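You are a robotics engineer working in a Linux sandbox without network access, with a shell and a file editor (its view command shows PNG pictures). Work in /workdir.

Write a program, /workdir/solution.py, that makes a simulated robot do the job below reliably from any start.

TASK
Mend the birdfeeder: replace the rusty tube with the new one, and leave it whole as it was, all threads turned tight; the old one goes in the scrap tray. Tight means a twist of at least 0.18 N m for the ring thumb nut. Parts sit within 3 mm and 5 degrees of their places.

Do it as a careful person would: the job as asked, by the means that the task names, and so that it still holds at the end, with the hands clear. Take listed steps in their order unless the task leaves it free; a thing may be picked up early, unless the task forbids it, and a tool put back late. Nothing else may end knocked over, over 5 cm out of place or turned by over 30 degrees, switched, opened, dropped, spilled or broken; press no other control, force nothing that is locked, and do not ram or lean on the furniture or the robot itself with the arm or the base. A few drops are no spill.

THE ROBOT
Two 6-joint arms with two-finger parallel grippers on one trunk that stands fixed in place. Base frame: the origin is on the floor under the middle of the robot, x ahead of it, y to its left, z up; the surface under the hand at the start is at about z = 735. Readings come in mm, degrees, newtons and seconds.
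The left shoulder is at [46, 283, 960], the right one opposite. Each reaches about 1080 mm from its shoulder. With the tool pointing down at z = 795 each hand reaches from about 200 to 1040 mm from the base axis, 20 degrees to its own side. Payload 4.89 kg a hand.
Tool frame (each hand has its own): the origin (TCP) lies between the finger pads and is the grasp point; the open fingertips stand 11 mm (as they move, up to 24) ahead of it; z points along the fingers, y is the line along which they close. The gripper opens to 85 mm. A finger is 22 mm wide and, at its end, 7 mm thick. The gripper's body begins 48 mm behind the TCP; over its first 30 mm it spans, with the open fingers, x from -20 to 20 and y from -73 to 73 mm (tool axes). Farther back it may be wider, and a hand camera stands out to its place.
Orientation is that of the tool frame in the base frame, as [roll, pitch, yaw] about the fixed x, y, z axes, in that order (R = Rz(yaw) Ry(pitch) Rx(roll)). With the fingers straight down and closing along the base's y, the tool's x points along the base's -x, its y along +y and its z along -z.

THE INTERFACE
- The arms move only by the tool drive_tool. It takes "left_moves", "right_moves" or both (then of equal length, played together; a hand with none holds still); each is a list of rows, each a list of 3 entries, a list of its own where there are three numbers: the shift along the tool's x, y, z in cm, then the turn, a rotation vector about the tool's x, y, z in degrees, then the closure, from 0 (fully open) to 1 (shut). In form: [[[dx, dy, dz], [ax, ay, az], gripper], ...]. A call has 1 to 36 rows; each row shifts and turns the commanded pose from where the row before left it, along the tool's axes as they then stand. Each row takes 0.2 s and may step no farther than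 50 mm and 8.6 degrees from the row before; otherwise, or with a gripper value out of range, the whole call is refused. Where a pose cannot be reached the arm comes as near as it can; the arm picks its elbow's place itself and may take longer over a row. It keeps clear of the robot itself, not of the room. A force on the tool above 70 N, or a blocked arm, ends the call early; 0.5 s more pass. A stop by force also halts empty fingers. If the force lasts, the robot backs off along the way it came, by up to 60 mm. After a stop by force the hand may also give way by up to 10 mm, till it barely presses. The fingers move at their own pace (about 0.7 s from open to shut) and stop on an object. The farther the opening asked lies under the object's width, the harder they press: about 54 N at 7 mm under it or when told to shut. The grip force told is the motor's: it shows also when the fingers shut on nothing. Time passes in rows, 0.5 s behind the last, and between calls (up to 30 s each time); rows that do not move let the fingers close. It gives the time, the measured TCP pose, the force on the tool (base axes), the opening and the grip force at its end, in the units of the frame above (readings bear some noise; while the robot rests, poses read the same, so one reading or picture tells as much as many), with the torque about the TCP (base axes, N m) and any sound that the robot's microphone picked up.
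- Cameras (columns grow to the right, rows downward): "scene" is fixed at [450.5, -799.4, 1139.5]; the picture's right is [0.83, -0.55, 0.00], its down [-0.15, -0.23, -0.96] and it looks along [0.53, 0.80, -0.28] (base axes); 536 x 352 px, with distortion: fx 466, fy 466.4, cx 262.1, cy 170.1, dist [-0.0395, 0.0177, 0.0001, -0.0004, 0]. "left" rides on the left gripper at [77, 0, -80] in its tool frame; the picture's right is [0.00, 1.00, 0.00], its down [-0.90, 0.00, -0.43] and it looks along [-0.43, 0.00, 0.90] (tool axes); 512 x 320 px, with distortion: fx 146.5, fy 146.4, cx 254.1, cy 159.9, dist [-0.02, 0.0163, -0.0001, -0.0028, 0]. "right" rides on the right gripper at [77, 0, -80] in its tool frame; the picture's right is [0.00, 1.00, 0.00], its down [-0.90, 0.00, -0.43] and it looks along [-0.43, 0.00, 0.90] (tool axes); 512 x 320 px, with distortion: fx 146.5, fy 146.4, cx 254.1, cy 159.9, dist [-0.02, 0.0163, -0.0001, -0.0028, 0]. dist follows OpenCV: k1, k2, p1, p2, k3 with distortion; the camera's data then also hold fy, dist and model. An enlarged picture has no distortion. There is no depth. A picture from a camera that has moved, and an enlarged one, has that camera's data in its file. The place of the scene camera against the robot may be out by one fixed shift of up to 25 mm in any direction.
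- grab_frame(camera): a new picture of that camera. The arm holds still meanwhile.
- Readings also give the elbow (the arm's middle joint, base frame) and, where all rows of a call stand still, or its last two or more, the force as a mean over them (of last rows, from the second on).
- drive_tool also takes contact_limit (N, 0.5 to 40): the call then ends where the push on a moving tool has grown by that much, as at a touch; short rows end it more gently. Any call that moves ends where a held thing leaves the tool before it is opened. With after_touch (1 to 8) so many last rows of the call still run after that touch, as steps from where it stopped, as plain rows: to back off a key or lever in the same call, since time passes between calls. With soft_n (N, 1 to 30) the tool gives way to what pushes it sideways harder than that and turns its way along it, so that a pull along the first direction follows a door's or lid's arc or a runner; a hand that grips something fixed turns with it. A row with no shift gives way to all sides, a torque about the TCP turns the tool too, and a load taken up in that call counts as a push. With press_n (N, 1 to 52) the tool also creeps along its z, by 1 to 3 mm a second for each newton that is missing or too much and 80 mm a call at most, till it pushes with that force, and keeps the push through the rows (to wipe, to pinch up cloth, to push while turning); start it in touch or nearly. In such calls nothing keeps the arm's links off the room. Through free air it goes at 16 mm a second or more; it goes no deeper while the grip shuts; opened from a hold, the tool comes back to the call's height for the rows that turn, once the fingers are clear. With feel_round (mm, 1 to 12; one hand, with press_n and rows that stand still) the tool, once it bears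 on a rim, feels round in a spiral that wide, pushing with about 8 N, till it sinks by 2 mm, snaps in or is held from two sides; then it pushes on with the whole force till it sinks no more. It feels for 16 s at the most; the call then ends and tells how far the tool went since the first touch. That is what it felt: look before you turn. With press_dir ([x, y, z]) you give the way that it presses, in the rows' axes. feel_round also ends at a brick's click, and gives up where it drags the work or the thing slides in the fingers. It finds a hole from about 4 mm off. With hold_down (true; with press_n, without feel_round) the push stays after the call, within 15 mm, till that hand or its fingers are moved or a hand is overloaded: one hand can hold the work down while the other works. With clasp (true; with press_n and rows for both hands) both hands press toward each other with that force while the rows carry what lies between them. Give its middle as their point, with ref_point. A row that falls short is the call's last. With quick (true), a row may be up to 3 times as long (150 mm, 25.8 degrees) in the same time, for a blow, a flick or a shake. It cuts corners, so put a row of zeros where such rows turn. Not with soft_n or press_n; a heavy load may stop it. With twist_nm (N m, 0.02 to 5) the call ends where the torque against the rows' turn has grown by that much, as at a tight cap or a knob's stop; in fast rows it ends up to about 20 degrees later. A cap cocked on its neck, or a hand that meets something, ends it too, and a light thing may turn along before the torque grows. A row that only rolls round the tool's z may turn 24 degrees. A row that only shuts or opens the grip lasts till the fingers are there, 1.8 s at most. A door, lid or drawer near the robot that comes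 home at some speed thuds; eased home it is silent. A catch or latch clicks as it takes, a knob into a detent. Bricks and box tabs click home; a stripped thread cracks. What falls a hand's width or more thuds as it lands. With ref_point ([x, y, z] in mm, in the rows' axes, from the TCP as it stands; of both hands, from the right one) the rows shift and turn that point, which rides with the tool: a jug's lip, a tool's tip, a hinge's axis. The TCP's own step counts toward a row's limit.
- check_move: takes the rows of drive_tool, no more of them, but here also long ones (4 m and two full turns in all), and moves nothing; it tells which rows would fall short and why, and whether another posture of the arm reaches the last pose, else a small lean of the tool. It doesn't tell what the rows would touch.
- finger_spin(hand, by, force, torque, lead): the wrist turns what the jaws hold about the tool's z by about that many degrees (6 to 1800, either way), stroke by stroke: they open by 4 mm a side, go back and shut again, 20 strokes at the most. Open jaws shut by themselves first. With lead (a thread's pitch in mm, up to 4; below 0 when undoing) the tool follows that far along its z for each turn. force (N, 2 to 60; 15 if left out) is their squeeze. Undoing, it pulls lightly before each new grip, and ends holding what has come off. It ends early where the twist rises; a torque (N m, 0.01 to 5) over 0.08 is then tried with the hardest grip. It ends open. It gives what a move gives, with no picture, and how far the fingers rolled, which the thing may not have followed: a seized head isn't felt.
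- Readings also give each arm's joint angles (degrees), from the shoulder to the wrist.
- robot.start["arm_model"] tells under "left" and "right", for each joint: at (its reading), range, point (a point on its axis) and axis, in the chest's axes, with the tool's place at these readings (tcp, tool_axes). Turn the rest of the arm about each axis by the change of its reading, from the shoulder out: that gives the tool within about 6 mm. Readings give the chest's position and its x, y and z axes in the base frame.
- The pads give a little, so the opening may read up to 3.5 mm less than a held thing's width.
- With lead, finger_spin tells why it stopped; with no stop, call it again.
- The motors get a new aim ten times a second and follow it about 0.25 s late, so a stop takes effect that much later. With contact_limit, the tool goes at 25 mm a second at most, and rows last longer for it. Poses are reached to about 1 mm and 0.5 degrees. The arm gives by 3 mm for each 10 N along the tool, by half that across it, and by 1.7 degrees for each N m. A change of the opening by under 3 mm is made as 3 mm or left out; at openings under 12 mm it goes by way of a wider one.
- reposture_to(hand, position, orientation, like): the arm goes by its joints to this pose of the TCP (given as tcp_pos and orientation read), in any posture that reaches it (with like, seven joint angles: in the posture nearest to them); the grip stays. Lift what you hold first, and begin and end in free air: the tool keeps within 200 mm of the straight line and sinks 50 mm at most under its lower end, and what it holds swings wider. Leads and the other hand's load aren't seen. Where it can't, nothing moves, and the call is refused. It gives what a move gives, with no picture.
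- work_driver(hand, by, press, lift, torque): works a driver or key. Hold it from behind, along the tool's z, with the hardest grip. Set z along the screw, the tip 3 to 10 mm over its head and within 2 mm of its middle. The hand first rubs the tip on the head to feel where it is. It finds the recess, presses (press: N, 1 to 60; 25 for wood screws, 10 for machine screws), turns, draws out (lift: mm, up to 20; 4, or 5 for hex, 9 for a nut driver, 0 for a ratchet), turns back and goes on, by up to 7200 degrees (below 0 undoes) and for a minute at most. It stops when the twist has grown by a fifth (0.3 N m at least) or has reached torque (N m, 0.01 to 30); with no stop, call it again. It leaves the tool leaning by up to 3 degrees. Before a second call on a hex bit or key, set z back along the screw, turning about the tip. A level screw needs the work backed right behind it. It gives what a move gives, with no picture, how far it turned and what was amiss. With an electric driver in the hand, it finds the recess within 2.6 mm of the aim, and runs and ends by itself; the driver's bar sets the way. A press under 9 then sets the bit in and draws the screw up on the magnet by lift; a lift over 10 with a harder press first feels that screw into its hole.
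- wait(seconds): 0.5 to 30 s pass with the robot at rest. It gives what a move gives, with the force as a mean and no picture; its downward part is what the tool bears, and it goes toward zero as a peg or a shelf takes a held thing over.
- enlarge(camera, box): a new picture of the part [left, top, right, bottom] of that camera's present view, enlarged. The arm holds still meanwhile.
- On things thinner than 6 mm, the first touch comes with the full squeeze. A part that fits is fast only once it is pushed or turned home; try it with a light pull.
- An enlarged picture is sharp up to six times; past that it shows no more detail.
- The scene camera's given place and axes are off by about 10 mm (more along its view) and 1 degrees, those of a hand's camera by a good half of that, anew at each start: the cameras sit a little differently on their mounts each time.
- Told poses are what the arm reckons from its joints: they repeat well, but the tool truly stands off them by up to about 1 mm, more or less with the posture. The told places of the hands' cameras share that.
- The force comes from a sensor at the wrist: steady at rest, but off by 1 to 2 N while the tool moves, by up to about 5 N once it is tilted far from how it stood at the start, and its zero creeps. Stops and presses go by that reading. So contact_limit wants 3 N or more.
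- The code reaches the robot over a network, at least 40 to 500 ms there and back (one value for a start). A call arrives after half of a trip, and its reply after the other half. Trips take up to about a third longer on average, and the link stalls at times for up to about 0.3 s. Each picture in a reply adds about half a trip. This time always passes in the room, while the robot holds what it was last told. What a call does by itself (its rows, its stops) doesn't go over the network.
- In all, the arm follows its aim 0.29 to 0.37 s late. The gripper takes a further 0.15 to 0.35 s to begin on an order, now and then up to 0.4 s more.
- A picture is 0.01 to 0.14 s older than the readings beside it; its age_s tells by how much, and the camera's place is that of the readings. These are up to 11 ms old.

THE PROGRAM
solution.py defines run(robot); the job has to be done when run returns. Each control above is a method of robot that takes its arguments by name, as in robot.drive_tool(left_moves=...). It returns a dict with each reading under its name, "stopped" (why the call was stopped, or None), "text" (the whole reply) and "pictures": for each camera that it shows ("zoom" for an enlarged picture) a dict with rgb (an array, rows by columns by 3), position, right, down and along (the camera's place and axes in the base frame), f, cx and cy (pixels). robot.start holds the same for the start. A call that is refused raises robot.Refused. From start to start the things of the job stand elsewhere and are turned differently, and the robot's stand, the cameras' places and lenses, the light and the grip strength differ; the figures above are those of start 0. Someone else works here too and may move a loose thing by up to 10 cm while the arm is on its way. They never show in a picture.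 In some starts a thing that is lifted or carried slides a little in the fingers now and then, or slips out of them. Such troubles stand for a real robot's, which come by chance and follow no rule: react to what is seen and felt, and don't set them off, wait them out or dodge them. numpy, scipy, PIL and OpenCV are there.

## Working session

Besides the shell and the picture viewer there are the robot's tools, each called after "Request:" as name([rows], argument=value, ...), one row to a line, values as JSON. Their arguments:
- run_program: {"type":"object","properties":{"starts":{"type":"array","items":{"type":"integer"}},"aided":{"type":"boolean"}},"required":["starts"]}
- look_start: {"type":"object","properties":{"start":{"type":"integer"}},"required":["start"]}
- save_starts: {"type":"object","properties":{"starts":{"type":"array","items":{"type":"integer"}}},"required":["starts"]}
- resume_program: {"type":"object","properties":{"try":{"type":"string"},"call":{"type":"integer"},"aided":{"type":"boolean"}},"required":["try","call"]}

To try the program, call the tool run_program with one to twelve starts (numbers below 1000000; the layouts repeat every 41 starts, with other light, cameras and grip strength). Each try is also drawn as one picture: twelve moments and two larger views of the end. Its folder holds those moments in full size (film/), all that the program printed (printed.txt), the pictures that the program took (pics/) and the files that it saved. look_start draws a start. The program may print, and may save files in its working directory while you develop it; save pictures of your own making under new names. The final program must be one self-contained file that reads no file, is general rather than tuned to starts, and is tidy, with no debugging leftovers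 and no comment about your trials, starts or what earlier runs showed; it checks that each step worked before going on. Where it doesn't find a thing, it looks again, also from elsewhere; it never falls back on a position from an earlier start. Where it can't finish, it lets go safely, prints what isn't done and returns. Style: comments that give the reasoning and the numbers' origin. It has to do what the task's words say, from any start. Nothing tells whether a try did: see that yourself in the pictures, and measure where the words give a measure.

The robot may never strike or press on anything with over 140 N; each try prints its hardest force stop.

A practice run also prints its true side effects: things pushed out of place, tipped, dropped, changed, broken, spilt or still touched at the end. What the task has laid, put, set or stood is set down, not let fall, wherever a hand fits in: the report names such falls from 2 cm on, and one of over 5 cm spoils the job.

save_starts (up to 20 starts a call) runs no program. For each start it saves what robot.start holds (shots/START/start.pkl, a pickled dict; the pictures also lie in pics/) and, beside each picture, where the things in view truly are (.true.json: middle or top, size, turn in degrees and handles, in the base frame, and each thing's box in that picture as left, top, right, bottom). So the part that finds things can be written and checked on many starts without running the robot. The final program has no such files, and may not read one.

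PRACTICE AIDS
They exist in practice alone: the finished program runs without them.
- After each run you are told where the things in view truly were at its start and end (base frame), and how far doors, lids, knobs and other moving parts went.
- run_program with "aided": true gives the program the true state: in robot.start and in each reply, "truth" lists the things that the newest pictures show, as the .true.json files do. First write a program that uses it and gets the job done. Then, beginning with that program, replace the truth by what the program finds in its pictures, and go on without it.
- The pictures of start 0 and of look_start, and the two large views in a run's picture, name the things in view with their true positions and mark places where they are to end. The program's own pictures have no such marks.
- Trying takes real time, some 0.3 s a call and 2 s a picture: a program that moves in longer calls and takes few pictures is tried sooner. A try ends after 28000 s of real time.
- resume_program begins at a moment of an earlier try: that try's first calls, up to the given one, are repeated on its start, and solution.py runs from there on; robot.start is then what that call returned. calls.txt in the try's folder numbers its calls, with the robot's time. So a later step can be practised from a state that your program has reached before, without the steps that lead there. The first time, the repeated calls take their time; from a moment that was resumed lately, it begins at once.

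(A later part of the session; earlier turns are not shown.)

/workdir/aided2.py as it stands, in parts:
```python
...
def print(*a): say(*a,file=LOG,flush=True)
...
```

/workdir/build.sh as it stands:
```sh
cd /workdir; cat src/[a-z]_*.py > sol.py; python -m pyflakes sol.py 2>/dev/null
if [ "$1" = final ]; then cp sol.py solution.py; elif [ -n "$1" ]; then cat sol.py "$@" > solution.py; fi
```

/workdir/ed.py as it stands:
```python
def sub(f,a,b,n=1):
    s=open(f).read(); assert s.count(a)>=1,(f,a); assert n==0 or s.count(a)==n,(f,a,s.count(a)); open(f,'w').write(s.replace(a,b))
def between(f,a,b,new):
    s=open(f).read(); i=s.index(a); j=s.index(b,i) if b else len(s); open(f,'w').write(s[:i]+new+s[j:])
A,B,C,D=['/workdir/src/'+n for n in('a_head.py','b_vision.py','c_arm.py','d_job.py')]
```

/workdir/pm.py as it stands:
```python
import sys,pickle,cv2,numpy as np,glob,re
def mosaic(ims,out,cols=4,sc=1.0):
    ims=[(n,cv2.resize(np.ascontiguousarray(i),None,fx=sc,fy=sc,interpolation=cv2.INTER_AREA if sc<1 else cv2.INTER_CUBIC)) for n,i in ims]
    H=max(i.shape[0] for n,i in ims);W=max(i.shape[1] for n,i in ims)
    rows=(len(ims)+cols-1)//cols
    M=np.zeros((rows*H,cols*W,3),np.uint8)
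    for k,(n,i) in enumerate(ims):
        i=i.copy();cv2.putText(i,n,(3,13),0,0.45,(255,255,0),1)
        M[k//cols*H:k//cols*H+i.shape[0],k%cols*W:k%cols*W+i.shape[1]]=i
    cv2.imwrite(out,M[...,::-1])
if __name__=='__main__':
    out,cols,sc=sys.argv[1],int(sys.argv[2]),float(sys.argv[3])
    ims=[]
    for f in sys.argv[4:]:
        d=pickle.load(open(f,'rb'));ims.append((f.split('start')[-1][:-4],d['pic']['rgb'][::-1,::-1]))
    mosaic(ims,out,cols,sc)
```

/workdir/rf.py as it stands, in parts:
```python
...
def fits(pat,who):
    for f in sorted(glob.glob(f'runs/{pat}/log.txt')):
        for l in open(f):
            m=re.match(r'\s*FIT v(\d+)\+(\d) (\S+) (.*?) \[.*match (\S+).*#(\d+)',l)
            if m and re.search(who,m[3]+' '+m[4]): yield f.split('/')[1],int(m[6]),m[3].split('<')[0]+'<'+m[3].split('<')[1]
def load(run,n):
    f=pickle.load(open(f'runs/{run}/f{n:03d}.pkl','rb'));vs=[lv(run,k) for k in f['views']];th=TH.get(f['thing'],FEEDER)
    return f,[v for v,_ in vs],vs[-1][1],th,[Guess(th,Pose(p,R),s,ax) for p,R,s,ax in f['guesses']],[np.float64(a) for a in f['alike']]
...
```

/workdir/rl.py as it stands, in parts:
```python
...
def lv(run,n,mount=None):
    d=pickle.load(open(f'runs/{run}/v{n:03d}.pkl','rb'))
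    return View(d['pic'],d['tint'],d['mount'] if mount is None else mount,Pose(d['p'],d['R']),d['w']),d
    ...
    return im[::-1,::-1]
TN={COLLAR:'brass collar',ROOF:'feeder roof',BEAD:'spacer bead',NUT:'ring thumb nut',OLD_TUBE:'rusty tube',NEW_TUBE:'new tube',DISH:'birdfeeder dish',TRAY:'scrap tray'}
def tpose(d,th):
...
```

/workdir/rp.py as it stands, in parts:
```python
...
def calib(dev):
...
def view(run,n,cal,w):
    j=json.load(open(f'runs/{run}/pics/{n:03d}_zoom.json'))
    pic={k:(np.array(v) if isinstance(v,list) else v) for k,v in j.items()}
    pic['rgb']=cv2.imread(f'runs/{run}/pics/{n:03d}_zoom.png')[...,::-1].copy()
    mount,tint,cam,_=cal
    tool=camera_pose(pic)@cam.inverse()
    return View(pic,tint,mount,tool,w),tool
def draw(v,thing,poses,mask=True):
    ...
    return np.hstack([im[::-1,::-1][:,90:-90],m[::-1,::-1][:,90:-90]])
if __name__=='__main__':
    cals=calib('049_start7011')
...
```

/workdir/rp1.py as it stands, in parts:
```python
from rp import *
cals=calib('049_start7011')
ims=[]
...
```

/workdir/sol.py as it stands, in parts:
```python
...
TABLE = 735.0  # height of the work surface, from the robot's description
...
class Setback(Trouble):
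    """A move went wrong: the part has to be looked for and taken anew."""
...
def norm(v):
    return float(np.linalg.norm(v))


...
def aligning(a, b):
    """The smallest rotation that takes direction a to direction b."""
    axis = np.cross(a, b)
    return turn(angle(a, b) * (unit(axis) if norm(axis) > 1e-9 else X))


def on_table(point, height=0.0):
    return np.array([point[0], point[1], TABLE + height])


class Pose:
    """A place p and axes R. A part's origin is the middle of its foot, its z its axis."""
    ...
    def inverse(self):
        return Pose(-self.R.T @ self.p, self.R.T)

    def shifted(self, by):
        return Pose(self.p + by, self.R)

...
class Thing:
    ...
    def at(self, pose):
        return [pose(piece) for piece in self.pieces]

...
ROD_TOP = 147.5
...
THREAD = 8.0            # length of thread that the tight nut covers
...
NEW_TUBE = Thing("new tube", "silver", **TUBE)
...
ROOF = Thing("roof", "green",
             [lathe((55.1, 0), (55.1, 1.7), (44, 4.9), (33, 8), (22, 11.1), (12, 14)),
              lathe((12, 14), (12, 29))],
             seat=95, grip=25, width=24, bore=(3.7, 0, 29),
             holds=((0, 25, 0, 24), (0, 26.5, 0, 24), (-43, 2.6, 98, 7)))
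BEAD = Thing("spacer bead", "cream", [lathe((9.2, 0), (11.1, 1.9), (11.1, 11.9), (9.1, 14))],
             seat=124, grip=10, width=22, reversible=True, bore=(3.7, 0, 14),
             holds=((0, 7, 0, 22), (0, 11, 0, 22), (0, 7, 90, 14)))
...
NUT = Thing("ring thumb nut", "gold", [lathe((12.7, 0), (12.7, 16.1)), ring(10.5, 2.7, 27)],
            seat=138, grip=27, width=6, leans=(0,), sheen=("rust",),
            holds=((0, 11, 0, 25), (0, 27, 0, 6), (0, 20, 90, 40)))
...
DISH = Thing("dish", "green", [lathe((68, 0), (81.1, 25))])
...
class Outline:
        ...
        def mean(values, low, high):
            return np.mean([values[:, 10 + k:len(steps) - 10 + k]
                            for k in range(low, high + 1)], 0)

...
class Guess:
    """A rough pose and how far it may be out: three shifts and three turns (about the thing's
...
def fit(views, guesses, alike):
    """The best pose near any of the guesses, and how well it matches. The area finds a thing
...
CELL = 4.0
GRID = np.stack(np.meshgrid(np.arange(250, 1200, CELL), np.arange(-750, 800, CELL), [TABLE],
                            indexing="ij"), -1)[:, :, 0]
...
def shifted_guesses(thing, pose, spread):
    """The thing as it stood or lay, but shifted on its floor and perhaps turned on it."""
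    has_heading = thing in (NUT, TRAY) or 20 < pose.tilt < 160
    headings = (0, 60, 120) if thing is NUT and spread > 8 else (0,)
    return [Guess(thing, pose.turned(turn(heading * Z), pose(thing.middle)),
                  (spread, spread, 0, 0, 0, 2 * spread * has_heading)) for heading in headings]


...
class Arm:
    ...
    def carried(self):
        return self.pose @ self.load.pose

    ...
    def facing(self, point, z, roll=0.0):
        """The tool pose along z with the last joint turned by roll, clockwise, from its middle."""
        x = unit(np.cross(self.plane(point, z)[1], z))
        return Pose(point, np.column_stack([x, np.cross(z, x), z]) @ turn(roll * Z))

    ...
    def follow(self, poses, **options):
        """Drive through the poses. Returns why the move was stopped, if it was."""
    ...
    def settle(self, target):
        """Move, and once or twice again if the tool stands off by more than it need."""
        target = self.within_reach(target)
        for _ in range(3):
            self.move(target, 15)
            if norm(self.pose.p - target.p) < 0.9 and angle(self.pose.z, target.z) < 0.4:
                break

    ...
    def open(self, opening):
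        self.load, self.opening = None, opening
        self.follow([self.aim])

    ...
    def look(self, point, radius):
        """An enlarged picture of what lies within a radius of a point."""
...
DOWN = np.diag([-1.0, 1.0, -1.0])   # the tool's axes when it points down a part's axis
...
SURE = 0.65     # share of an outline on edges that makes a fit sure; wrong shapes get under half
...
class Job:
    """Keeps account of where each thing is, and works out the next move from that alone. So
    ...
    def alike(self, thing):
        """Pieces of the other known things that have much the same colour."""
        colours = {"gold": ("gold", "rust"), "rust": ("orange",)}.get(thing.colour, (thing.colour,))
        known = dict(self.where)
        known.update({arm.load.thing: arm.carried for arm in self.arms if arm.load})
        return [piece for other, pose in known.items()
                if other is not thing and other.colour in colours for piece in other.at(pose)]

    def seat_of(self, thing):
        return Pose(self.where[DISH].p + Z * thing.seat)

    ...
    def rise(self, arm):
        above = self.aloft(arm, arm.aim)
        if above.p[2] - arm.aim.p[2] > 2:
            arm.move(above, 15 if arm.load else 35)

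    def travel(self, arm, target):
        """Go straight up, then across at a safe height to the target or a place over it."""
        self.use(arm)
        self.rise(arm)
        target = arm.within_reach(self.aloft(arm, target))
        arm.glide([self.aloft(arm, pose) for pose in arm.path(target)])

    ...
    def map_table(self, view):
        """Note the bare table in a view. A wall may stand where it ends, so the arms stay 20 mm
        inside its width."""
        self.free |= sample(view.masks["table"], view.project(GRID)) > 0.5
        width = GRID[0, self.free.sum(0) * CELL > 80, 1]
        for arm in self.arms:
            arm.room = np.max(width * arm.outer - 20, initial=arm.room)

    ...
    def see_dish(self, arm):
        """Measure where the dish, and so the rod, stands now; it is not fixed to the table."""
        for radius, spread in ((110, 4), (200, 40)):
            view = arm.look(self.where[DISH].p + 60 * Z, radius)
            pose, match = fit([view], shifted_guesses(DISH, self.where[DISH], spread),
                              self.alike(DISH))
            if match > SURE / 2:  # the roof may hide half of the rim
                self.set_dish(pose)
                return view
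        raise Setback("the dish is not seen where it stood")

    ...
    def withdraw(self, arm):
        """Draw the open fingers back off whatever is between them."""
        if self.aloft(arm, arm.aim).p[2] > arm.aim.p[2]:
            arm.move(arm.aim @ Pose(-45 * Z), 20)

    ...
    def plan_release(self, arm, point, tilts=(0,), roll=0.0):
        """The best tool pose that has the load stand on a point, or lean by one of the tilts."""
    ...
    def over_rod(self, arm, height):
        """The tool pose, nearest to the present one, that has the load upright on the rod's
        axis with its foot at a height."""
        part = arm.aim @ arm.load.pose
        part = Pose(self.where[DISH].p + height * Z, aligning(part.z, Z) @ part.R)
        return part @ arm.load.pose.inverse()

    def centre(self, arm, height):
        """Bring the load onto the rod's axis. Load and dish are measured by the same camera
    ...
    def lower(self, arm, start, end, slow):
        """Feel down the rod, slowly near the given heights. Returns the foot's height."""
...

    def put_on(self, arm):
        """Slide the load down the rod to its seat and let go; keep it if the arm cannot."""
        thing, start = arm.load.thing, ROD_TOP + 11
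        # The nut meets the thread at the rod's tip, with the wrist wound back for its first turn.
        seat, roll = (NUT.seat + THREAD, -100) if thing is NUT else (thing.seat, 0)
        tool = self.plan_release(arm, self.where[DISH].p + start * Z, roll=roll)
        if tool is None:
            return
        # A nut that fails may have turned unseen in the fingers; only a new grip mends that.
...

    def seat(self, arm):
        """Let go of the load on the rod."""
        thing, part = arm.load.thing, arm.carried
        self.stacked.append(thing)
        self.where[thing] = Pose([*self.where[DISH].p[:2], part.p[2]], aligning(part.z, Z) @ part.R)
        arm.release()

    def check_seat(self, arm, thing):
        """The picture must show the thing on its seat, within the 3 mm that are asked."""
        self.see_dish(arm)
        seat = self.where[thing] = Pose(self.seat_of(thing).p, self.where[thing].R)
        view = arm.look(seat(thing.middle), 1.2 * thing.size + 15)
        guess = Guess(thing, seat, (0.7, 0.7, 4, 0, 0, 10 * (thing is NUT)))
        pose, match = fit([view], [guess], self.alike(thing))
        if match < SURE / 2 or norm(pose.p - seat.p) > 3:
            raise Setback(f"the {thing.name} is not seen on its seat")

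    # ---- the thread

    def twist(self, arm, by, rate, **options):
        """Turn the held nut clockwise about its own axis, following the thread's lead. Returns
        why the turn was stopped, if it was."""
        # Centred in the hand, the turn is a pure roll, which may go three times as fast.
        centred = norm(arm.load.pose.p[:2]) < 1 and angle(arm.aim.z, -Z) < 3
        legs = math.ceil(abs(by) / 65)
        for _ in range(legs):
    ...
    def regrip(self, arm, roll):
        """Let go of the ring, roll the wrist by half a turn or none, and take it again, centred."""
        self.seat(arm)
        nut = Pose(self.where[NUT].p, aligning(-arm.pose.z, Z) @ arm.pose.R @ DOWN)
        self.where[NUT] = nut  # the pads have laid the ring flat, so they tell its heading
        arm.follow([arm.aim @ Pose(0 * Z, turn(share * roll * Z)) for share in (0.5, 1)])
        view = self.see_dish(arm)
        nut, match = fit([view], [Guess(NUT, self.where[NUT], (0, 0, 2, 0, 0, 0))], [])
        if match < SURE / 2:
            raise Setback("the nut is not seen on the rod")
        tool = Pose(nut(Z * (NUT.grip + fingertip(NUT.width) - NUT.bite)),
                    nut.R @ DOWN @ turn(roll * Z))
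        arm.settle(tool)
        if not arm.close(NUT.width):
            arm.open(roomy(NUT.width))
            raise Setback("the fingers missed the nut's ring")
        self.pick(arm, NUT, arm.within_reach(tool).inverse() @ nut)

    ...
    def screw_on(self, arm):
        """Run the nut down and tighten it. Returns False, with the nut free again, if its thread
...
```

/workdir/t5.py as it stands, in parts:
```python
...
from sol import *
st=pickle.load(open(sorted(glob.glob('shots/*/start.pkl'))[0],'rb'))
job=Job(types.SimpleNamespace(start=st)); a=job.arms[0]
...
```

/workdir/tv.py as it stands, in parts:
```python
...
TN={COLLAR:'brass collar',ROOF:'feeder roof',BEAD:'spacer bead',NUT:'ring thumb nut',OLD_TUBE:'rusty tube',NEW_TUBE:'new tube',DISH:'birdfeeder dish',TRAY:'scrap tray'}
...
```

```bash
cd /workdir && export OMP_NUM_THREADS=1 && cat > rp2.py <<'EOF'
from rp import *
cals=calib('049_start7952'); print([c[3] for c in cals])
ims=[]
for n in (100,112,122):
    v,tool=view('048_start7952',n,cals[0],40)
    nut=Pose((700,100,tool.p[2]-43),aligning(-tool.z,Z)@tool.R@DOWN)
    p,m=fit([v],[Guess(NUT,nut,(0,0,2,0,0,0))],[]);p2,m2=fit([v],[Guess(NUT,nut,(3,3,2,0,0,10))],[])
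    d,md=fit([v],shifted_guesses(DISH,Pose((700,100,735)),4),ROOF.at(Pose((700,100,830)))+[])
    print(n,tool.p,p.p,round(m,2),p2.p,round(m2,2),'dish',d.p,round(md,2))
    ims.append(draw(v,NUT,[p,p2]))
cv2.imwrite('v/rp.png',np.vstack(ims))
EOF
python rp2.py; grep -E "FIT.*(regrip<unscrew)" runs/049_start7952/log.txt | cut -c1-150; python - <<'EOF'
import glob,re,numpy as np
v=[(float(re.search(r'match (\S+)',l)[1]),f.split('/')[1],l.split()[1]) for f in glob.glob('/workdir/runs/0[34]*/log.txt'.replace('/workdir/','')) for l in open(f) if re.search(r'FIT \S+ regrip',l)]
print(len(v),np.percentile([x[0] for x in v],[0,1,5,50]),sorted(v)[:6])
EOF
```

```text
['check_seat<put_on<step', 'see<confirm<step']
100 [700.6 101.  916.5] [700.  100.  875.7] 0.96 [700.7  99.1 874.3] 0.99 dish [701.   99.6 735. ] 0.66
112 [700.4 100.4 918.8] [700.  100.  877.1] 0.98 [701.   99.4 875.7] 0.95 dish [701.3  99.9 735. ] 0.65
122 [700.  100.6 919.9] [700.  100.  878.6] 0.99 [700.8  98.9 877. ] 1.0 dish [701.4 100.4 735. ] 0.64
         FIT v34+0 see_dish<regrip<unscrew dish [701.   99.6 735. ] tilt 0.0 yaw 0 match 0.64 err [ 1.  -0.4] true tilt 0 yaw -90.0 #21
         FIT v34+0 regrip<unscrew<take ring thumb nut [701.   99.6 874.7] tilt 0.0 yaw 144 match 0.74 err [ 1.  -0.4  0.8] true tilt 0 yaw 144.0 #22
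         FIT v35+0 see_dish<regrip<unscrew dish [700.8  99.6 735. ] tilt 0.0 yaw 0 match 0.64 err [ 0.8 -0.4] true tilt 0 yaw -90.0 #23
         FIT v35+0 regrip<unscrew<take ring thumb nut [700.8  99.6 875.7] tilt 0.0 yaw 144 match 0.74 err [ 0.8 -0.4  0.8] true tilt 0 yaw -36.0 #24
         FIT v36+0 see_dish<regrip<unscrew dish [700.7  99.4 735. ] tilt 0.0 yaw 0 match 0.65 err [ 0.7 -0.6] true tilt 0 yaw -90.0 #25
         FIT v36+0 regrip<unscrew<take ring thumb nut [700.7  99.4 876.9] tilt 0.0 yaw 144 match 0.88 err [ 0.7 -0.6  1. ] true tilt 0 yaw 144.0 #26
         FIT v37+0 see_dish<regrip<unscrew dish [701.1  99.8 735. ] tilt 0.0 yaw 0 match 0.65 err [ 1.1 -0.2] true tilt 0 yaw -90.0 #27
         FIT v37+0 regrip<unscrew<take ring thumb nut [701.1  99.8 877.8] tilt 0.0 yaw 145 match 0.77 err [ 1.1 -0.2  0.9] true tilt 0 yaw -36.0 #28
         FIT v38+0 see_dish<regrip<unscrew dish [700.9  99.6 735. ] tilt 0.0 yaw 0 match 0.64 err [ 0.9 -0.4] true tilt 0 yaw -90.0 #29
         FIT v38+0 regrip<unscrew<take ring thumb nut [700.9  99.6 878.8] tilt 0.0 yaw 144 match 0.78 err [ 0.9 -0.4  0.9] true tilt 0 yaw 144.0 #30
         FIT v39+0 see_dish<regrip<unscrew dish [700.9  99.9 735. ] tilt 0.0 yaw 0 match 0.65 err [ 0.9 -0.1] true tilt 0 yaw -90.0 #31
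         FIT v39+0 regrip<unscrew<take ring thumb nut [700.9  99.9 880.1] tilt 0.0 yaw 144 match 0.64 err [ 0.9 -0.1  1.2] true tilt 0 yaw -37.0 #32
         FIT v40+0 see_dish<regrip<unscrew dish [701.   99.7 735. ] tilt 0.0 yaw 0 match 0.64 err [ 1.  -0.3] true tilt 0 yaw -90.0 #33
         FIT v40+0 regrip<unscrew<take ring thumb nut [701.   99.7 880.4] tilt 0.0 yaw 144 match 0.79 err [ 1.  -0.3  0.5] true tilt 0 yaw 144.0 #34
654 [0.59   0.6553 0.7665 0.95  ] [(0.59, '031_start133', 'v38+0'), (0.59, '031_start133', 'v97+0'), (0.59, '031_start133', 'v98+0'), (0.61, '031_start133', 'v102+0'), (0.62, '031_start133', 'v96+0'), (0.64, '049_start7952', 'v39+0')]
```

View /workdir/v/rp.png

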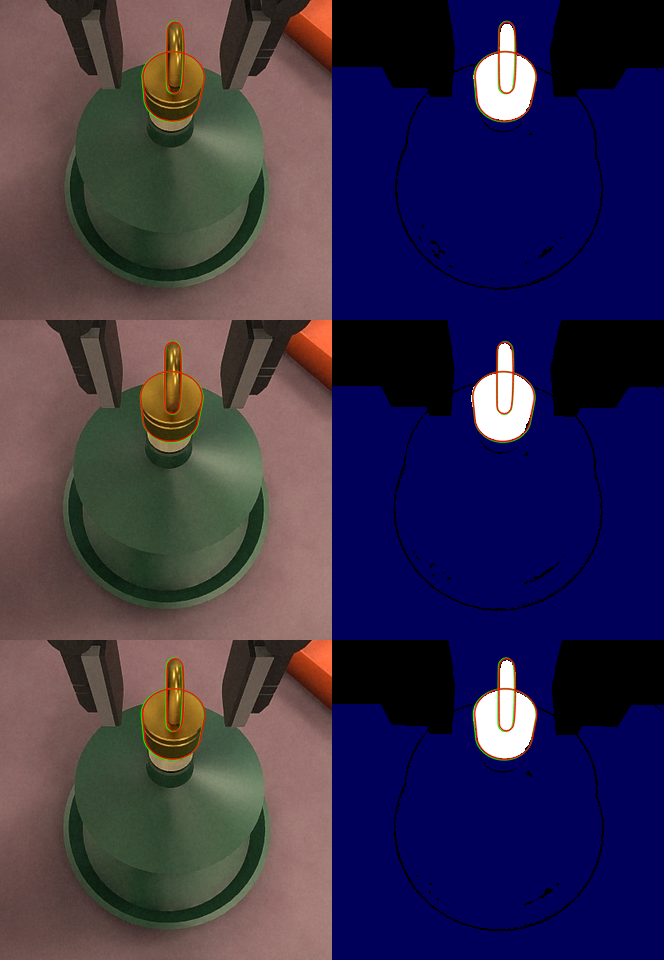

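```bash
cd /workdir && export OMP_NUM_THREADS=1 && cat > fr.py <<'EOF'
from rl import *
import types
st=pickle.load(open(sorted(glob.glob('shots/*/start.pkl'))[0],'rb'))
def build(run):
    job=Job(types.SimpleNamespace(start=st));F=None
    for n in range(1,25):
        d=pickle.load(open(f'runs/{run}/v{n:03d}.pkl','rb'))
        if d['who'].startswith(('survey','scan')): job.map_table(lv(run,n)[0])
        if 'birdfeeder dish' in d['truth'] and F is None: F=on_table(d['truth']['birdfeeder dish']['centre'])
    job.where[DISH]=Pose(F);return job
if __name__=='__main__':
  ims=[]
  for run in ['049_start7011','049_start7038','049_start7952','043_start3002','043_start3003','043_start3004','043_start3008','031_start116']:
    job=build(run);F=job.where[DISH].p
    im=cv2.cvtColor(job.free.astype(np.uint8)*160,cv2.COLOR_GRAY2BGR)
    c=tuple(int(v) for v in ((F-GRID[0,0])[1::-1]/CELL))
    for r in (150,300): cv2.circle(im,c,int(r/CELL),(0,255,255),1)
    im=im[::-1,::-1].copy();cv2.putText(im,run[9:],(2,12),0,.45,(0,255,255),1);ims.append(im)
    for arm in job.arms:
        out=[]
        for roll in range(-150,151,30):
            x,y,_=np.moveaxis(arm.facing(F+185*Z,-Z,roll).inverse()(GRID),-1,0)
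            out.append(1-job.free[(abs(x+225)<75)&(abs(y)<60)].mean())
        print(run[4:],F[:2],arm.side[0],np.round(np.array(out)*100).astype(int))
  cv2.imwrite('v/fr.png',np.vstack([np.hstack(ims[i:i+4]) for i in (0,4)]))
EOF
python fr.py
```

```text
start7011 [850.   0.] l [ 0  0 15 73 75  1  0 63  3  0  0]
start7011 [850.   0.] r [ 0  0  0  6 60 86 13  0 44 22  0]
start7038 [850.   0.] l [ 0  6  0  0  0  0  0 62  5  0  0]
start7038 [850.   0.] r [ 0  0  2  5  0  0  0  0 41 24  0]
start7952 [700. 100.] l [ 1  2  0 50  4  0  0 41  9  0  0]
start7952 [700. 100.] r [ 0  0  3  0 15 39  0  0  8 42  0]
start3002 [800. -50.] l [ 0  5 55 82 17  0  3 59  0  0  0]
start3002 [800. -50.] r [ 0  0  5 22 85 46  0  0 45 17  0]
start3003 [800. -50.] l [ 2  3 63 35  5  0  3 63  0  0  0]
start3003 [800. -50.] r [ 0  0  4 39 52  9  0  0 46 19  0]
start3004 [700. 150.] l [ 2  2  0 72 60  0  0 29 21  0  0]
start3004 [700. 150.] r [ 0  0  2  0 27 89  9  0  1 52  0]
start3008 [750.   0.] l [ 1  0  0 10 36  0  0 59  2  0  0]
start3008 [750.   0.] r [ 0  0  1  0  0 34  9  0 29 32  0]
start116 [750. -50.] l [ 0  1  4 55 67  9  4 52  0  0  0]
start116 [750. -50.] r [ 0  0  1  0 32 66 41  0 37 17  0]
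```

View /workdir/v/fr.png

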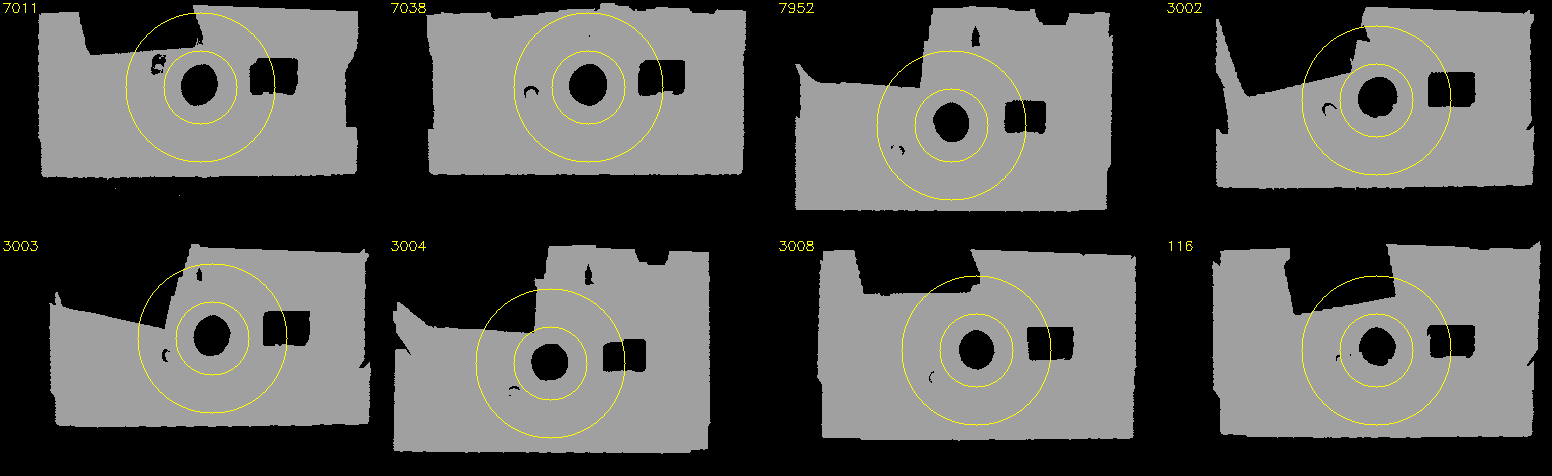

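```bash
cd /workdir && cp -r src src_v7 && python - <<'EOF'
from ed import *
sub(D,'''        if match > SURE / 2:
            load.pose = tool.inverse() @ pose
''','''        # Something of a like colour behind the part draws the fit far off, so that has to be sure.
        far = norm(pose(thing.middle) - arm.carried(thing.middle)) > 5
        if match > (SURE if far else SURE / 2):
            load.pose = tool.inverse() @ pose
''')
between(D,'    def put_on(self, arm):','    def seat(self, arm):','''    def plain_roll(self, arm):
        """The least roll of the wrist at which the camera sees a part over the rod against bare
        table, 150 to 300 mm farther on. The leaflet there would show the part's own colours."""
        def cost(roll):
            x, y, _ = arm.facing(self.where[DISH].p, -Z, roll).inverse()(GRID[~self.free]).T
            return np.sum((abs(x + 225) < 75) & (abs(y) < 60)) + abs(roll)

        return min(range(-120, 121, 15), key=cost)

    def put_on(self, arm):
        """Slide the load down the rod to its seat and let go; keep it if the arm cannot."""
        thing, start = arm.load.thing, ROD_TOP + 11
        if thing is NUT:  # it meets the thread at the rod's tip, the wrist wound back for a turn
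            seat, roll = NUT.seat + THREAD, -100
        else:             # a tube's lean leaves the wrist no choice
            seat, roll = thing.seat, 0 if thing is NEW_TUBE else self.plain_roll(arm)
        tool = self.plan_release(arm, self.where[DISH].p + start * Z, roll=roll)
        if tool is None:
            return
        # A small part that fails may have turned unseen in the fingers; a new grip mends that.
        for _ in range(1 if thing in (BEAD, NUT) else 3):
            self.travel(arm, tool)
            if self.slide_on(arm, start, seat) and (thing is not NUT or self.screw_on(arm)):
                self.seat(arm)
                self.withdraw(arm)
                if not self.seen_seated(arm, thing, self.where[thing].R):
                    raise Setback(f"the {thing.name} is not seen on its seat")
                self.where[thing] = Pose(self.seat_of(thing).p, self.where[thing].R)
                self.tight = thing is NUT
                return
        self.rise(arm)
        raise Setback(f"the {thing.name} does not go on the rod")

    def slide_on(self, arm, start, seat):
        """Centre the load and feel down the rod. Returns whether it got to the seat's height."""
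        thing = arm.load.thing
        self.centre(arm, start)
        if thing is not NEW_TUBE:
            height = self.lower(arm, start, seat - 6, (ROD_TOP, seat))
        else:  # the socket leaves 1 mm of play, so measure again just over it
            height = self.lower(arm, start, seat + 20, ())
            if height < seat + 24:
                self.centre(arm, seat + 16)
                height = self.lower(arm, seat + 16, seat - 6, (seat + 4,))
        if height > seat + 3:
            arm.follow([arm.aim], press_n=8, feel_round=3.5, press_dir=(arm.pose.R.T @ -Z).tolist())
            height = arm.carried.p[2] - TABLE
        # The bead alone could get as low beside the rod, and would fall if it were let go there.
        return abs(height - seat) < 3 and (thing is not BEAD or self.seen_seated(arm, thing))

''')
between(D,'    def check_seat(self, arm, thing):','    # ---- the thread','''    def seen_seated(self, arm, thing, axes=np.eye(3)):
        """Whether a picture shows the thing on its seat, within the 3 mm that are asked."""
        self.see_dish(arm)
        seat = Pose(self.seat_of(thing).p, axes)
        view = arm.look(seat(thing.middle), 1.2 * thing.size + 15)
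        guess = Guess(thing, seat, (0.7, 0.7, 4, 0, 0, 10 * (thing is NUT)))
        pose, match = fit([view], [guess], self.alike(thing))
        return match > SURE / 2 and norm(pose.p - seat.p) < 3

''')
sub(D,'''        nut, match = fit([view], [Guess(NUT, self.where[NUT], (0, 0, 2, 0, 0, 0))], [])
''','''        # One picture shows height and sideways place; how far off the nut is, the dish tells.
        nut, match = fit([view], [Guess(NUT, self.where[NUT], (0, 1, 2, 0, 0, 0), nut.R)], [])
''')
EOF
sh build.sh dev.py; awk 'length>100' sol.py; export OMP_NUM_THREADS=1; cat > t6.py <<'EOF'
from rf import *
import fr
for run in ['049_start7011','049_start7038','049_start7952','043_start3002','043_start3004','031_start116']:
    job=fr.build(run);print(run,[job.plain_roll(a) for a in job.arms])
def go2(c):
    run,n,who=c;f,views,d,th,gs,alike=load(run,n);g=gs[0];t=d['truth'].get(TN[th])
    p,m=fit(views,[Guess(NUT,g.pose,(0,1,2,0,0,0),g.pose.R)],[])
    y=g.pose.R[:,1];e=lambda p:(p.p-t['centre'])@y
    return f['m'],m,e(Pose(*f['pose'])),e(p),p.p[2]-f['pose'][0][2]
C=[c for c in fits('04[369]*','^regrip')]
a=np.array(Pool(2).map(go2,C[::2]));np.set_printoptions(precision=2)
print(len(a),'match',np.percentile(a[:,0],[0,5,50]),'->',np.percentile(a[:,1],[0,5,50]),'|side err|',np.percentile(abs(a[:,2]),[50,90,100]),'->',np.percentile(abs(a[:,3]),[50,90,100]),'dz',np.percentile(a[:,4],[0,50,100]))
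EOF
python t6.py
```

```text
049_start7011 [15, 45]
049_start7038 [0, 0]
049_start7952 [0, 30]
043_start3002 [0, 30]
043_start3004 [0, -45]
031_start116 [15, 60]
146 match [0.64 0.79 0.93] -> [0.78 0.84 0.97] |side err| [0.33 1.09 1.56] -> [0.4  0.94 1.29] dz [-0.21  0.    0.46]
```

```bash
cd /workdir && cat > beadtest.py <<'EOF'
_rf0=Job.reach_for
Job.reach_for=staticmethod(lambda arm,thing,point:(lambda s: s if arm.side=='right' or s<0 else 0.01*s)(_rf0(arm,thing,point)))
_sl0=Job.see_load;_centre0=Job.centre;_K=[0]
def _centre(self,arm,height):
    _centre0(self,arm,height)
    if arm.load.thing is BEAD and _K[0]<1:
        _K[0]+=1;dx=(6,8,10)[int(self.where[NEW_TUBE].R[0,0]*1000)%3]
        arm.load.pose=arm.load.pose.shifted(np.array([dx,0,-2.]));print('INJECT bead estimate',dx)
        arm.settle(self.over_rod(arm,height))
Job.centre=_centre
EOF
sh build.sh dev.py beadtest.py
```

```text
(no output)
```

Request:
run_program(starts=[7011,116,1342,3002,3003,7952,3008,5412], aided=true)

```text
start 7011: the program ran to its end; ended at 637 s after 406 calls; force stops 0; side effects: none; picture: runs/050_start7011/film.png
truly, at the start (base frame, mm): new tube middle [919.0, 167.0, 771.0], turned -68.0 degrees; feeder roof middle [850.0, 0.0, 844.0], turned -90.0 degrees; spacer bead middle [850.0, 0.0, 866.0], turned -90.0 degrees; ring thumb nut middle [850.0, 0.0, 893.0], turned -90.0 degrees; rusty tube middle [850.0, 0.0, 782.0], turned -90.0 degrees; scrap top [875.0, -290.0, 739.0], turned -90.0 degrees; scrap tray middle [875.0, -290.0, 752.0], turned -90.0 degrees
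truly, at the end (base frame, mm): new tube middle [849.0, 0.0, 782.0], turned -78.0 degrees; feeder roof middle [850.0, 0.0, 844.0], turned -150.0 degrees; spacer bead middle [849.0, 0.0, 866.0], turned -156.0 degrees; ring thumb nut middle [849.0, 0.0, 893.0], turned -130.0 degrees; rusty tube middle [874.0, -290.0, 775.0], turned -110.0 degrees; scrap top [875.0, -290.0, 739.0], turned -90.0 degrees
Trying again: the brass collar slipped from the fingers.
INJECT bead estimate 8
Done: the feeder is whole with its new tube, and the rusty one is in the tray.

start 116: the program ran to its end; ended at 640 s after 436 calls; force stops 0; side effects: none; picture: runs/050_start116/film.png
truly, at the start (base frame, mm): new tube middle [704.0, 95.0, 771.0], turned -118.0 degrees; feeder roof middle [750.0, -50.0, 844.0], turned -90.0 degrees; spacer bead middle [750.0, -50.0, 866.0], turned -90.0 degrees; ring thumb nut middle [750.0, -50.0, 893.0], turned -90.0 degrees; rusty tube middle [750.0, -50.0, 782.0], turned -90.0 degrees; scrap top [775.0, -340.0, 739.0], turned -90.0 degrees; scrap tray middle [775.0, -340.0, 752.0], turned -90.0 degrees
truly, at the end (base frame, mm): new tube middle [750.0, -50.0, 782.0], turned -127.0 degrees; feeder roof middle [750.0, -50.0, 844.0], turned -150.0 degrees; spacer bead middle [750.0, -50.0, 866.0], turned 4.0 degrees; ring thumb nut middle [750.0, -50.0, 893.0], turned -126.0 degrees; rusty tube middle [775.0, -341.0, 775.0], turned -109.0 degrees; scrap top [775.0, -340.0, 739.0], turned -90.0 degrees
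Trying again: the spacer bead slipped from the fingers.
INJECT bead estimate 6
Done: the feeder is whole with its new tube, and the rusty one is in the tray.

start 1342: the program ran to its end; ended at 692 s after 456 calls; force stops 0; side effects: none; picture: runs/050_start1342/film.png
truly, at the start (base frame, mm): new tube middle [689.0, 251.0, 771.0], turned 106.0 degrees; feeder roof middle [750.0, 0.0, 844.0], turned -90.0 degrees; spacer bead middle [750.0, 0.0, 866.0], turned -90.0 degrees; ring thumb nut middle [750.0, 0.0, 893.0], turned -90.0 degrees; rusty tube middle [750.0, 0.0, 782.0], turned -90.0 degrees; scrap top [775.0, -290.0, 739.0], turned -90.0 degrees; birdfeeder dish middle [750.0, 0.0, 809.0], turned -90.0 degrees; scrap tray middle [775.0, -290.0, 752.0], turned -90.0 degrees
truly, at the end (base frame, mm): new tube middle [750.0, 0.0, 782.0], turned 85.0 degrees; feeder roof middle [750.0, 0.0, 844.0], turned -40.0 degrees; spacer bead middle [750.0, 0.0, 866.0], turned -40.0 degrees; ring thumb nut middle [750.0, 0.0, 893.0], turned -90.0 degrees; rusty tube middle [775.0, -290.0, 775.0], turned -110.0 degrees; scrap top [775.0, -290.0, 739.0], turned -90.0 degrees
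INJECT bead estimate 8
Trying again: the spacer bead does not go on the rod.
Done: the feeder is whole with its new tube, and the rusty one is in the tray.

start 3002: the program ran to its end; ended at 514 s after 316 calls; force stops 0; side effects: nf tube is still touched; picture: runs/050_start3002/film.png
truly, at the start (base frame, mm): new tube middle [752.0, 138.0, 771.0], turned 116.0 degrees; feeder roof middle [800.0, -50.0, 844.0], turned -90.0 degrees; spacer bead middle [800.0, -50.0, 866.0], turned -90.0 degrees; ring thumb nut middle [800.0, -50.0, 893.0], turned -90.0 degrees; rusty tube middle [800.0, -50.0, 782.0], turned -90.0 degrees; scrap top [825.0, -340.0, 739.0], turned -90.0 degrees; leaflet middle [948.0, 279.0, 868.0], turned -76.0 degrees; scrap tray middle [825.0, -340.0, 752.0], turned -90.0 degrees
truly, at the end (base frame, mm): new tube middle [756.0, 86.0, 779.0], turned 111.0 degrees; brass collar middle [645.0, 91.0, 744.0], turned -70.0 degrees; feeder roof middle [644.0, -221.0, 750.0], turned -100.0 degrees; spacer bead middle [657.0, -6.0, 742.0], turned -80.0 degrees; ring thumb nut middle [645.0, -89.0, 755.0], turned -160.0 degrees; rusty tube middle [824.0, -340.0, 775.0], turned -110.0 degrees; scrap top [825.0, -340.0, 739.0], turned -90.0 degrees; birdfeeder dish middle [807.0, -53.0, 809.0], turned -95.0 degrees; leaflet middle [948.0, 279.0, 868.0], turned -76.0 degrees; scrap tray middle [825.0, -340.0, 752.0], turned -90.0 degrees
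Trying again: the new tube does not go on the rod.
Stopped: there is no free place for the new tube. Not done: put on the new tube, put on the brass collar, put on the roof, put on the spacer bead, put on the ring thumb nut, tighten the nut.
The hands could not be cleared: there is no free place for the new tube.

start 3003: the program ran to its end; ended at 693 s after 459 calls; force stops 0; side effects: none; picture: runs/050_start3003/film.png
truly, at the start (base frame, mm): new tube middle [730.0, 125.0, 771.0], turned 136.0 degrees; feeder roof middle [800.0, -50.0, 844.0], turned -90.0 degrees; spacer bead middle [800.0, -50.0, 866.0], turned -90.0 degrees; ring thumb nut middle [800.0, -50.0, 893.0], turned -90.0 degrees; rusty tube middle [800.0, -50.0, 782.0], turned -90.0 degrees; scrap top [825.0, -340.0, 739.0], turned -90.0 degrees; scrap tray middle [825.0, -340.0, 752.0], turned -90.0 degrees
truly, at the end (base frame, mm): new tube middle [800.0, -51.0, 782.0], turned 125.0 degrees; feeder roof middle [800.0, -50.0, 844.0], turned -120.0 degrees; spacer bead middle [800.0, -51.0, 866.0], turned -120.0 degrees; ring thumb nut middle [800.0, -51.0, 893.0], turned -91.0 degrees; rusty tube middle [824.0, -341.0, 775.0], turned -110.0 degrees; scrap top [825.0, -340.0, 739.0], turned -90.0 degrees
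INJECT bead estimate 8
Trying again: the spacer bead does not go on the rod.
Done: the feeder is whole with its new tube, and the rusty one is in the tray.

start 7952: the program ran to its end; ended at 714 s after 472 calls; force stops 0; side effects: none; picture: runs/050_start7952/film.png
truly, at the start (base frame, mm): new tube middle [593.0, 315.0, 771.0], turned -65.0 degrees; feeder roof middle [700.0, 100.0, 844.0], turned -90.0 degrees; spacer bead middle [700.0, 100.0, 866.0], turned -90.0 degrees; ring thumb nut middle [700.0, 100.0, 893.0], turned -90.0 degrees; rusty tube middle [700.0, 100.0, 782.0], turned -90.0 degrees; scrap top [725.0, -190.0, 739.0], turned -90.0 degrees; scrap tray middle [725.0, -190.0, 752.0], turned -90.0 degrees
truly, at the end (base frame, mm): new tube middle [700.0, 99.0, 782.0], turned -85.0 degrees; feeder roof middle [699.0, 99.0, 844.0], turned -125.0 degrees; spacer bead middle [700.0, 99.0, 866.0], turned -129.0 degrees; ring thumb nut middle [700.0, 100.0, 893.0], turned -80.0 degrees; rusty tube middle [724.0, -191.0, 775.0], turned -111.0 degrees; scrap top [725.0, -190.0, 739.0], turned -90.0 degrees
INJECT bead estimate 10
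Trying again: the spacer bead does not go on the rod.
Done: the feeder is whole with its new tube, and the rusty one is in the tray.

start 3008: the program ran to its end; ended at 827 s after 449 calls; force stops 0; side effects: none; picture: runs/050_start3008/film.png
truly, at the start (base frame, mm): new tube middle [645.0, 168.0, 771.0], turned -14.0 degrees; brass collar middle [750.0, 0.0, 820.0], turned -90.0 degrees; feeder roof middle [750.0, 0.0, 844.0], turned -90.0 degrees; spacer bead middle [750.0, 0.0, 866.0], turned -90.0 degrees; ring thumb nut middle [750.0, 0.0, 893.0], turned -90.0 degrees; rusty tube middle [750.0, 0.0, 782.0], turned -90.0 degrees; scrap top [775.0, -290.0, 739.0], turned -90.0 degrees; scrap tray middle [775.0, -290.0, 752.0], turned -90.0 degrees
truly, at the end (base frame, mm): new tube middle [750.0, 0.0, 782.0], turned -25.0 degrees; brass collar middle [749.0, 1.0, 820.0], turned -50.0 degrees; feeder roof middle [750.0, 1.0, 844.0], turned -51.0 degrees; spacer bead middle [750.0, 1.0, 866.0], turned -45.0 degrees; ring thumb nut middle [750.0, 1.0, 893.0], turned -90.0 degrees; rusty tube middle [774.0, -290.0, 775.0], turned -110.0 degrees; scrap top [775.0, -290.0, 739.0], turned -90.0 degrees
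INJECT bead estimate 10
Trying again: the spacer bead does not go on the rod.
Done: the feeder is whole with its new tube, and the rusty one is in the tray.

start 5412: the program ran to its end; ended at 626 s after 401 calls; force stops 0; side effects: none; picture: runs/050_start5412/film.png
truly, at the start (base frame, mm): new tube middle [919.0, 167.0, 771.0], turned -68.0 degrees; feeder roof middle [850.0, 0.0, 844.0], turned -90.0 degrees; spacer bead middle [850.0, 0.0, 866.0], turned -90.0 degrees; ring thumb nut middle [850.0, 0.0, 893.0], turned -90.0 degrees; rusty tube middle [850.0, 0.0, 782.0], turned -90.0 degrees; scrap top [875.0, -290.0, 739.0], turned -90.0 degrees
truly, at the end (base frame, mm): new tube middle [850.0, 0.0, 782.0], turned -79.0 degrees; feeder roof middle [850.0, 0.0, 844.0], turned -151.0 degrees; spacer bead middle [850.0, -1.0, 866.0], turned -152.0 degrees; ring thumb nut middle [850.0, 0.0, 893.0], turned -129.0 degrees; rusty tube middle [875.0, -290.0, 775.0], turned -109.0 degrees; scrap top [875.0, -290.0, 739.0], turned -90.0 degrees
INJECT bead estimate 6
Done: the feeder is whole with its new tube, and the rusty one is in the tray.
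```

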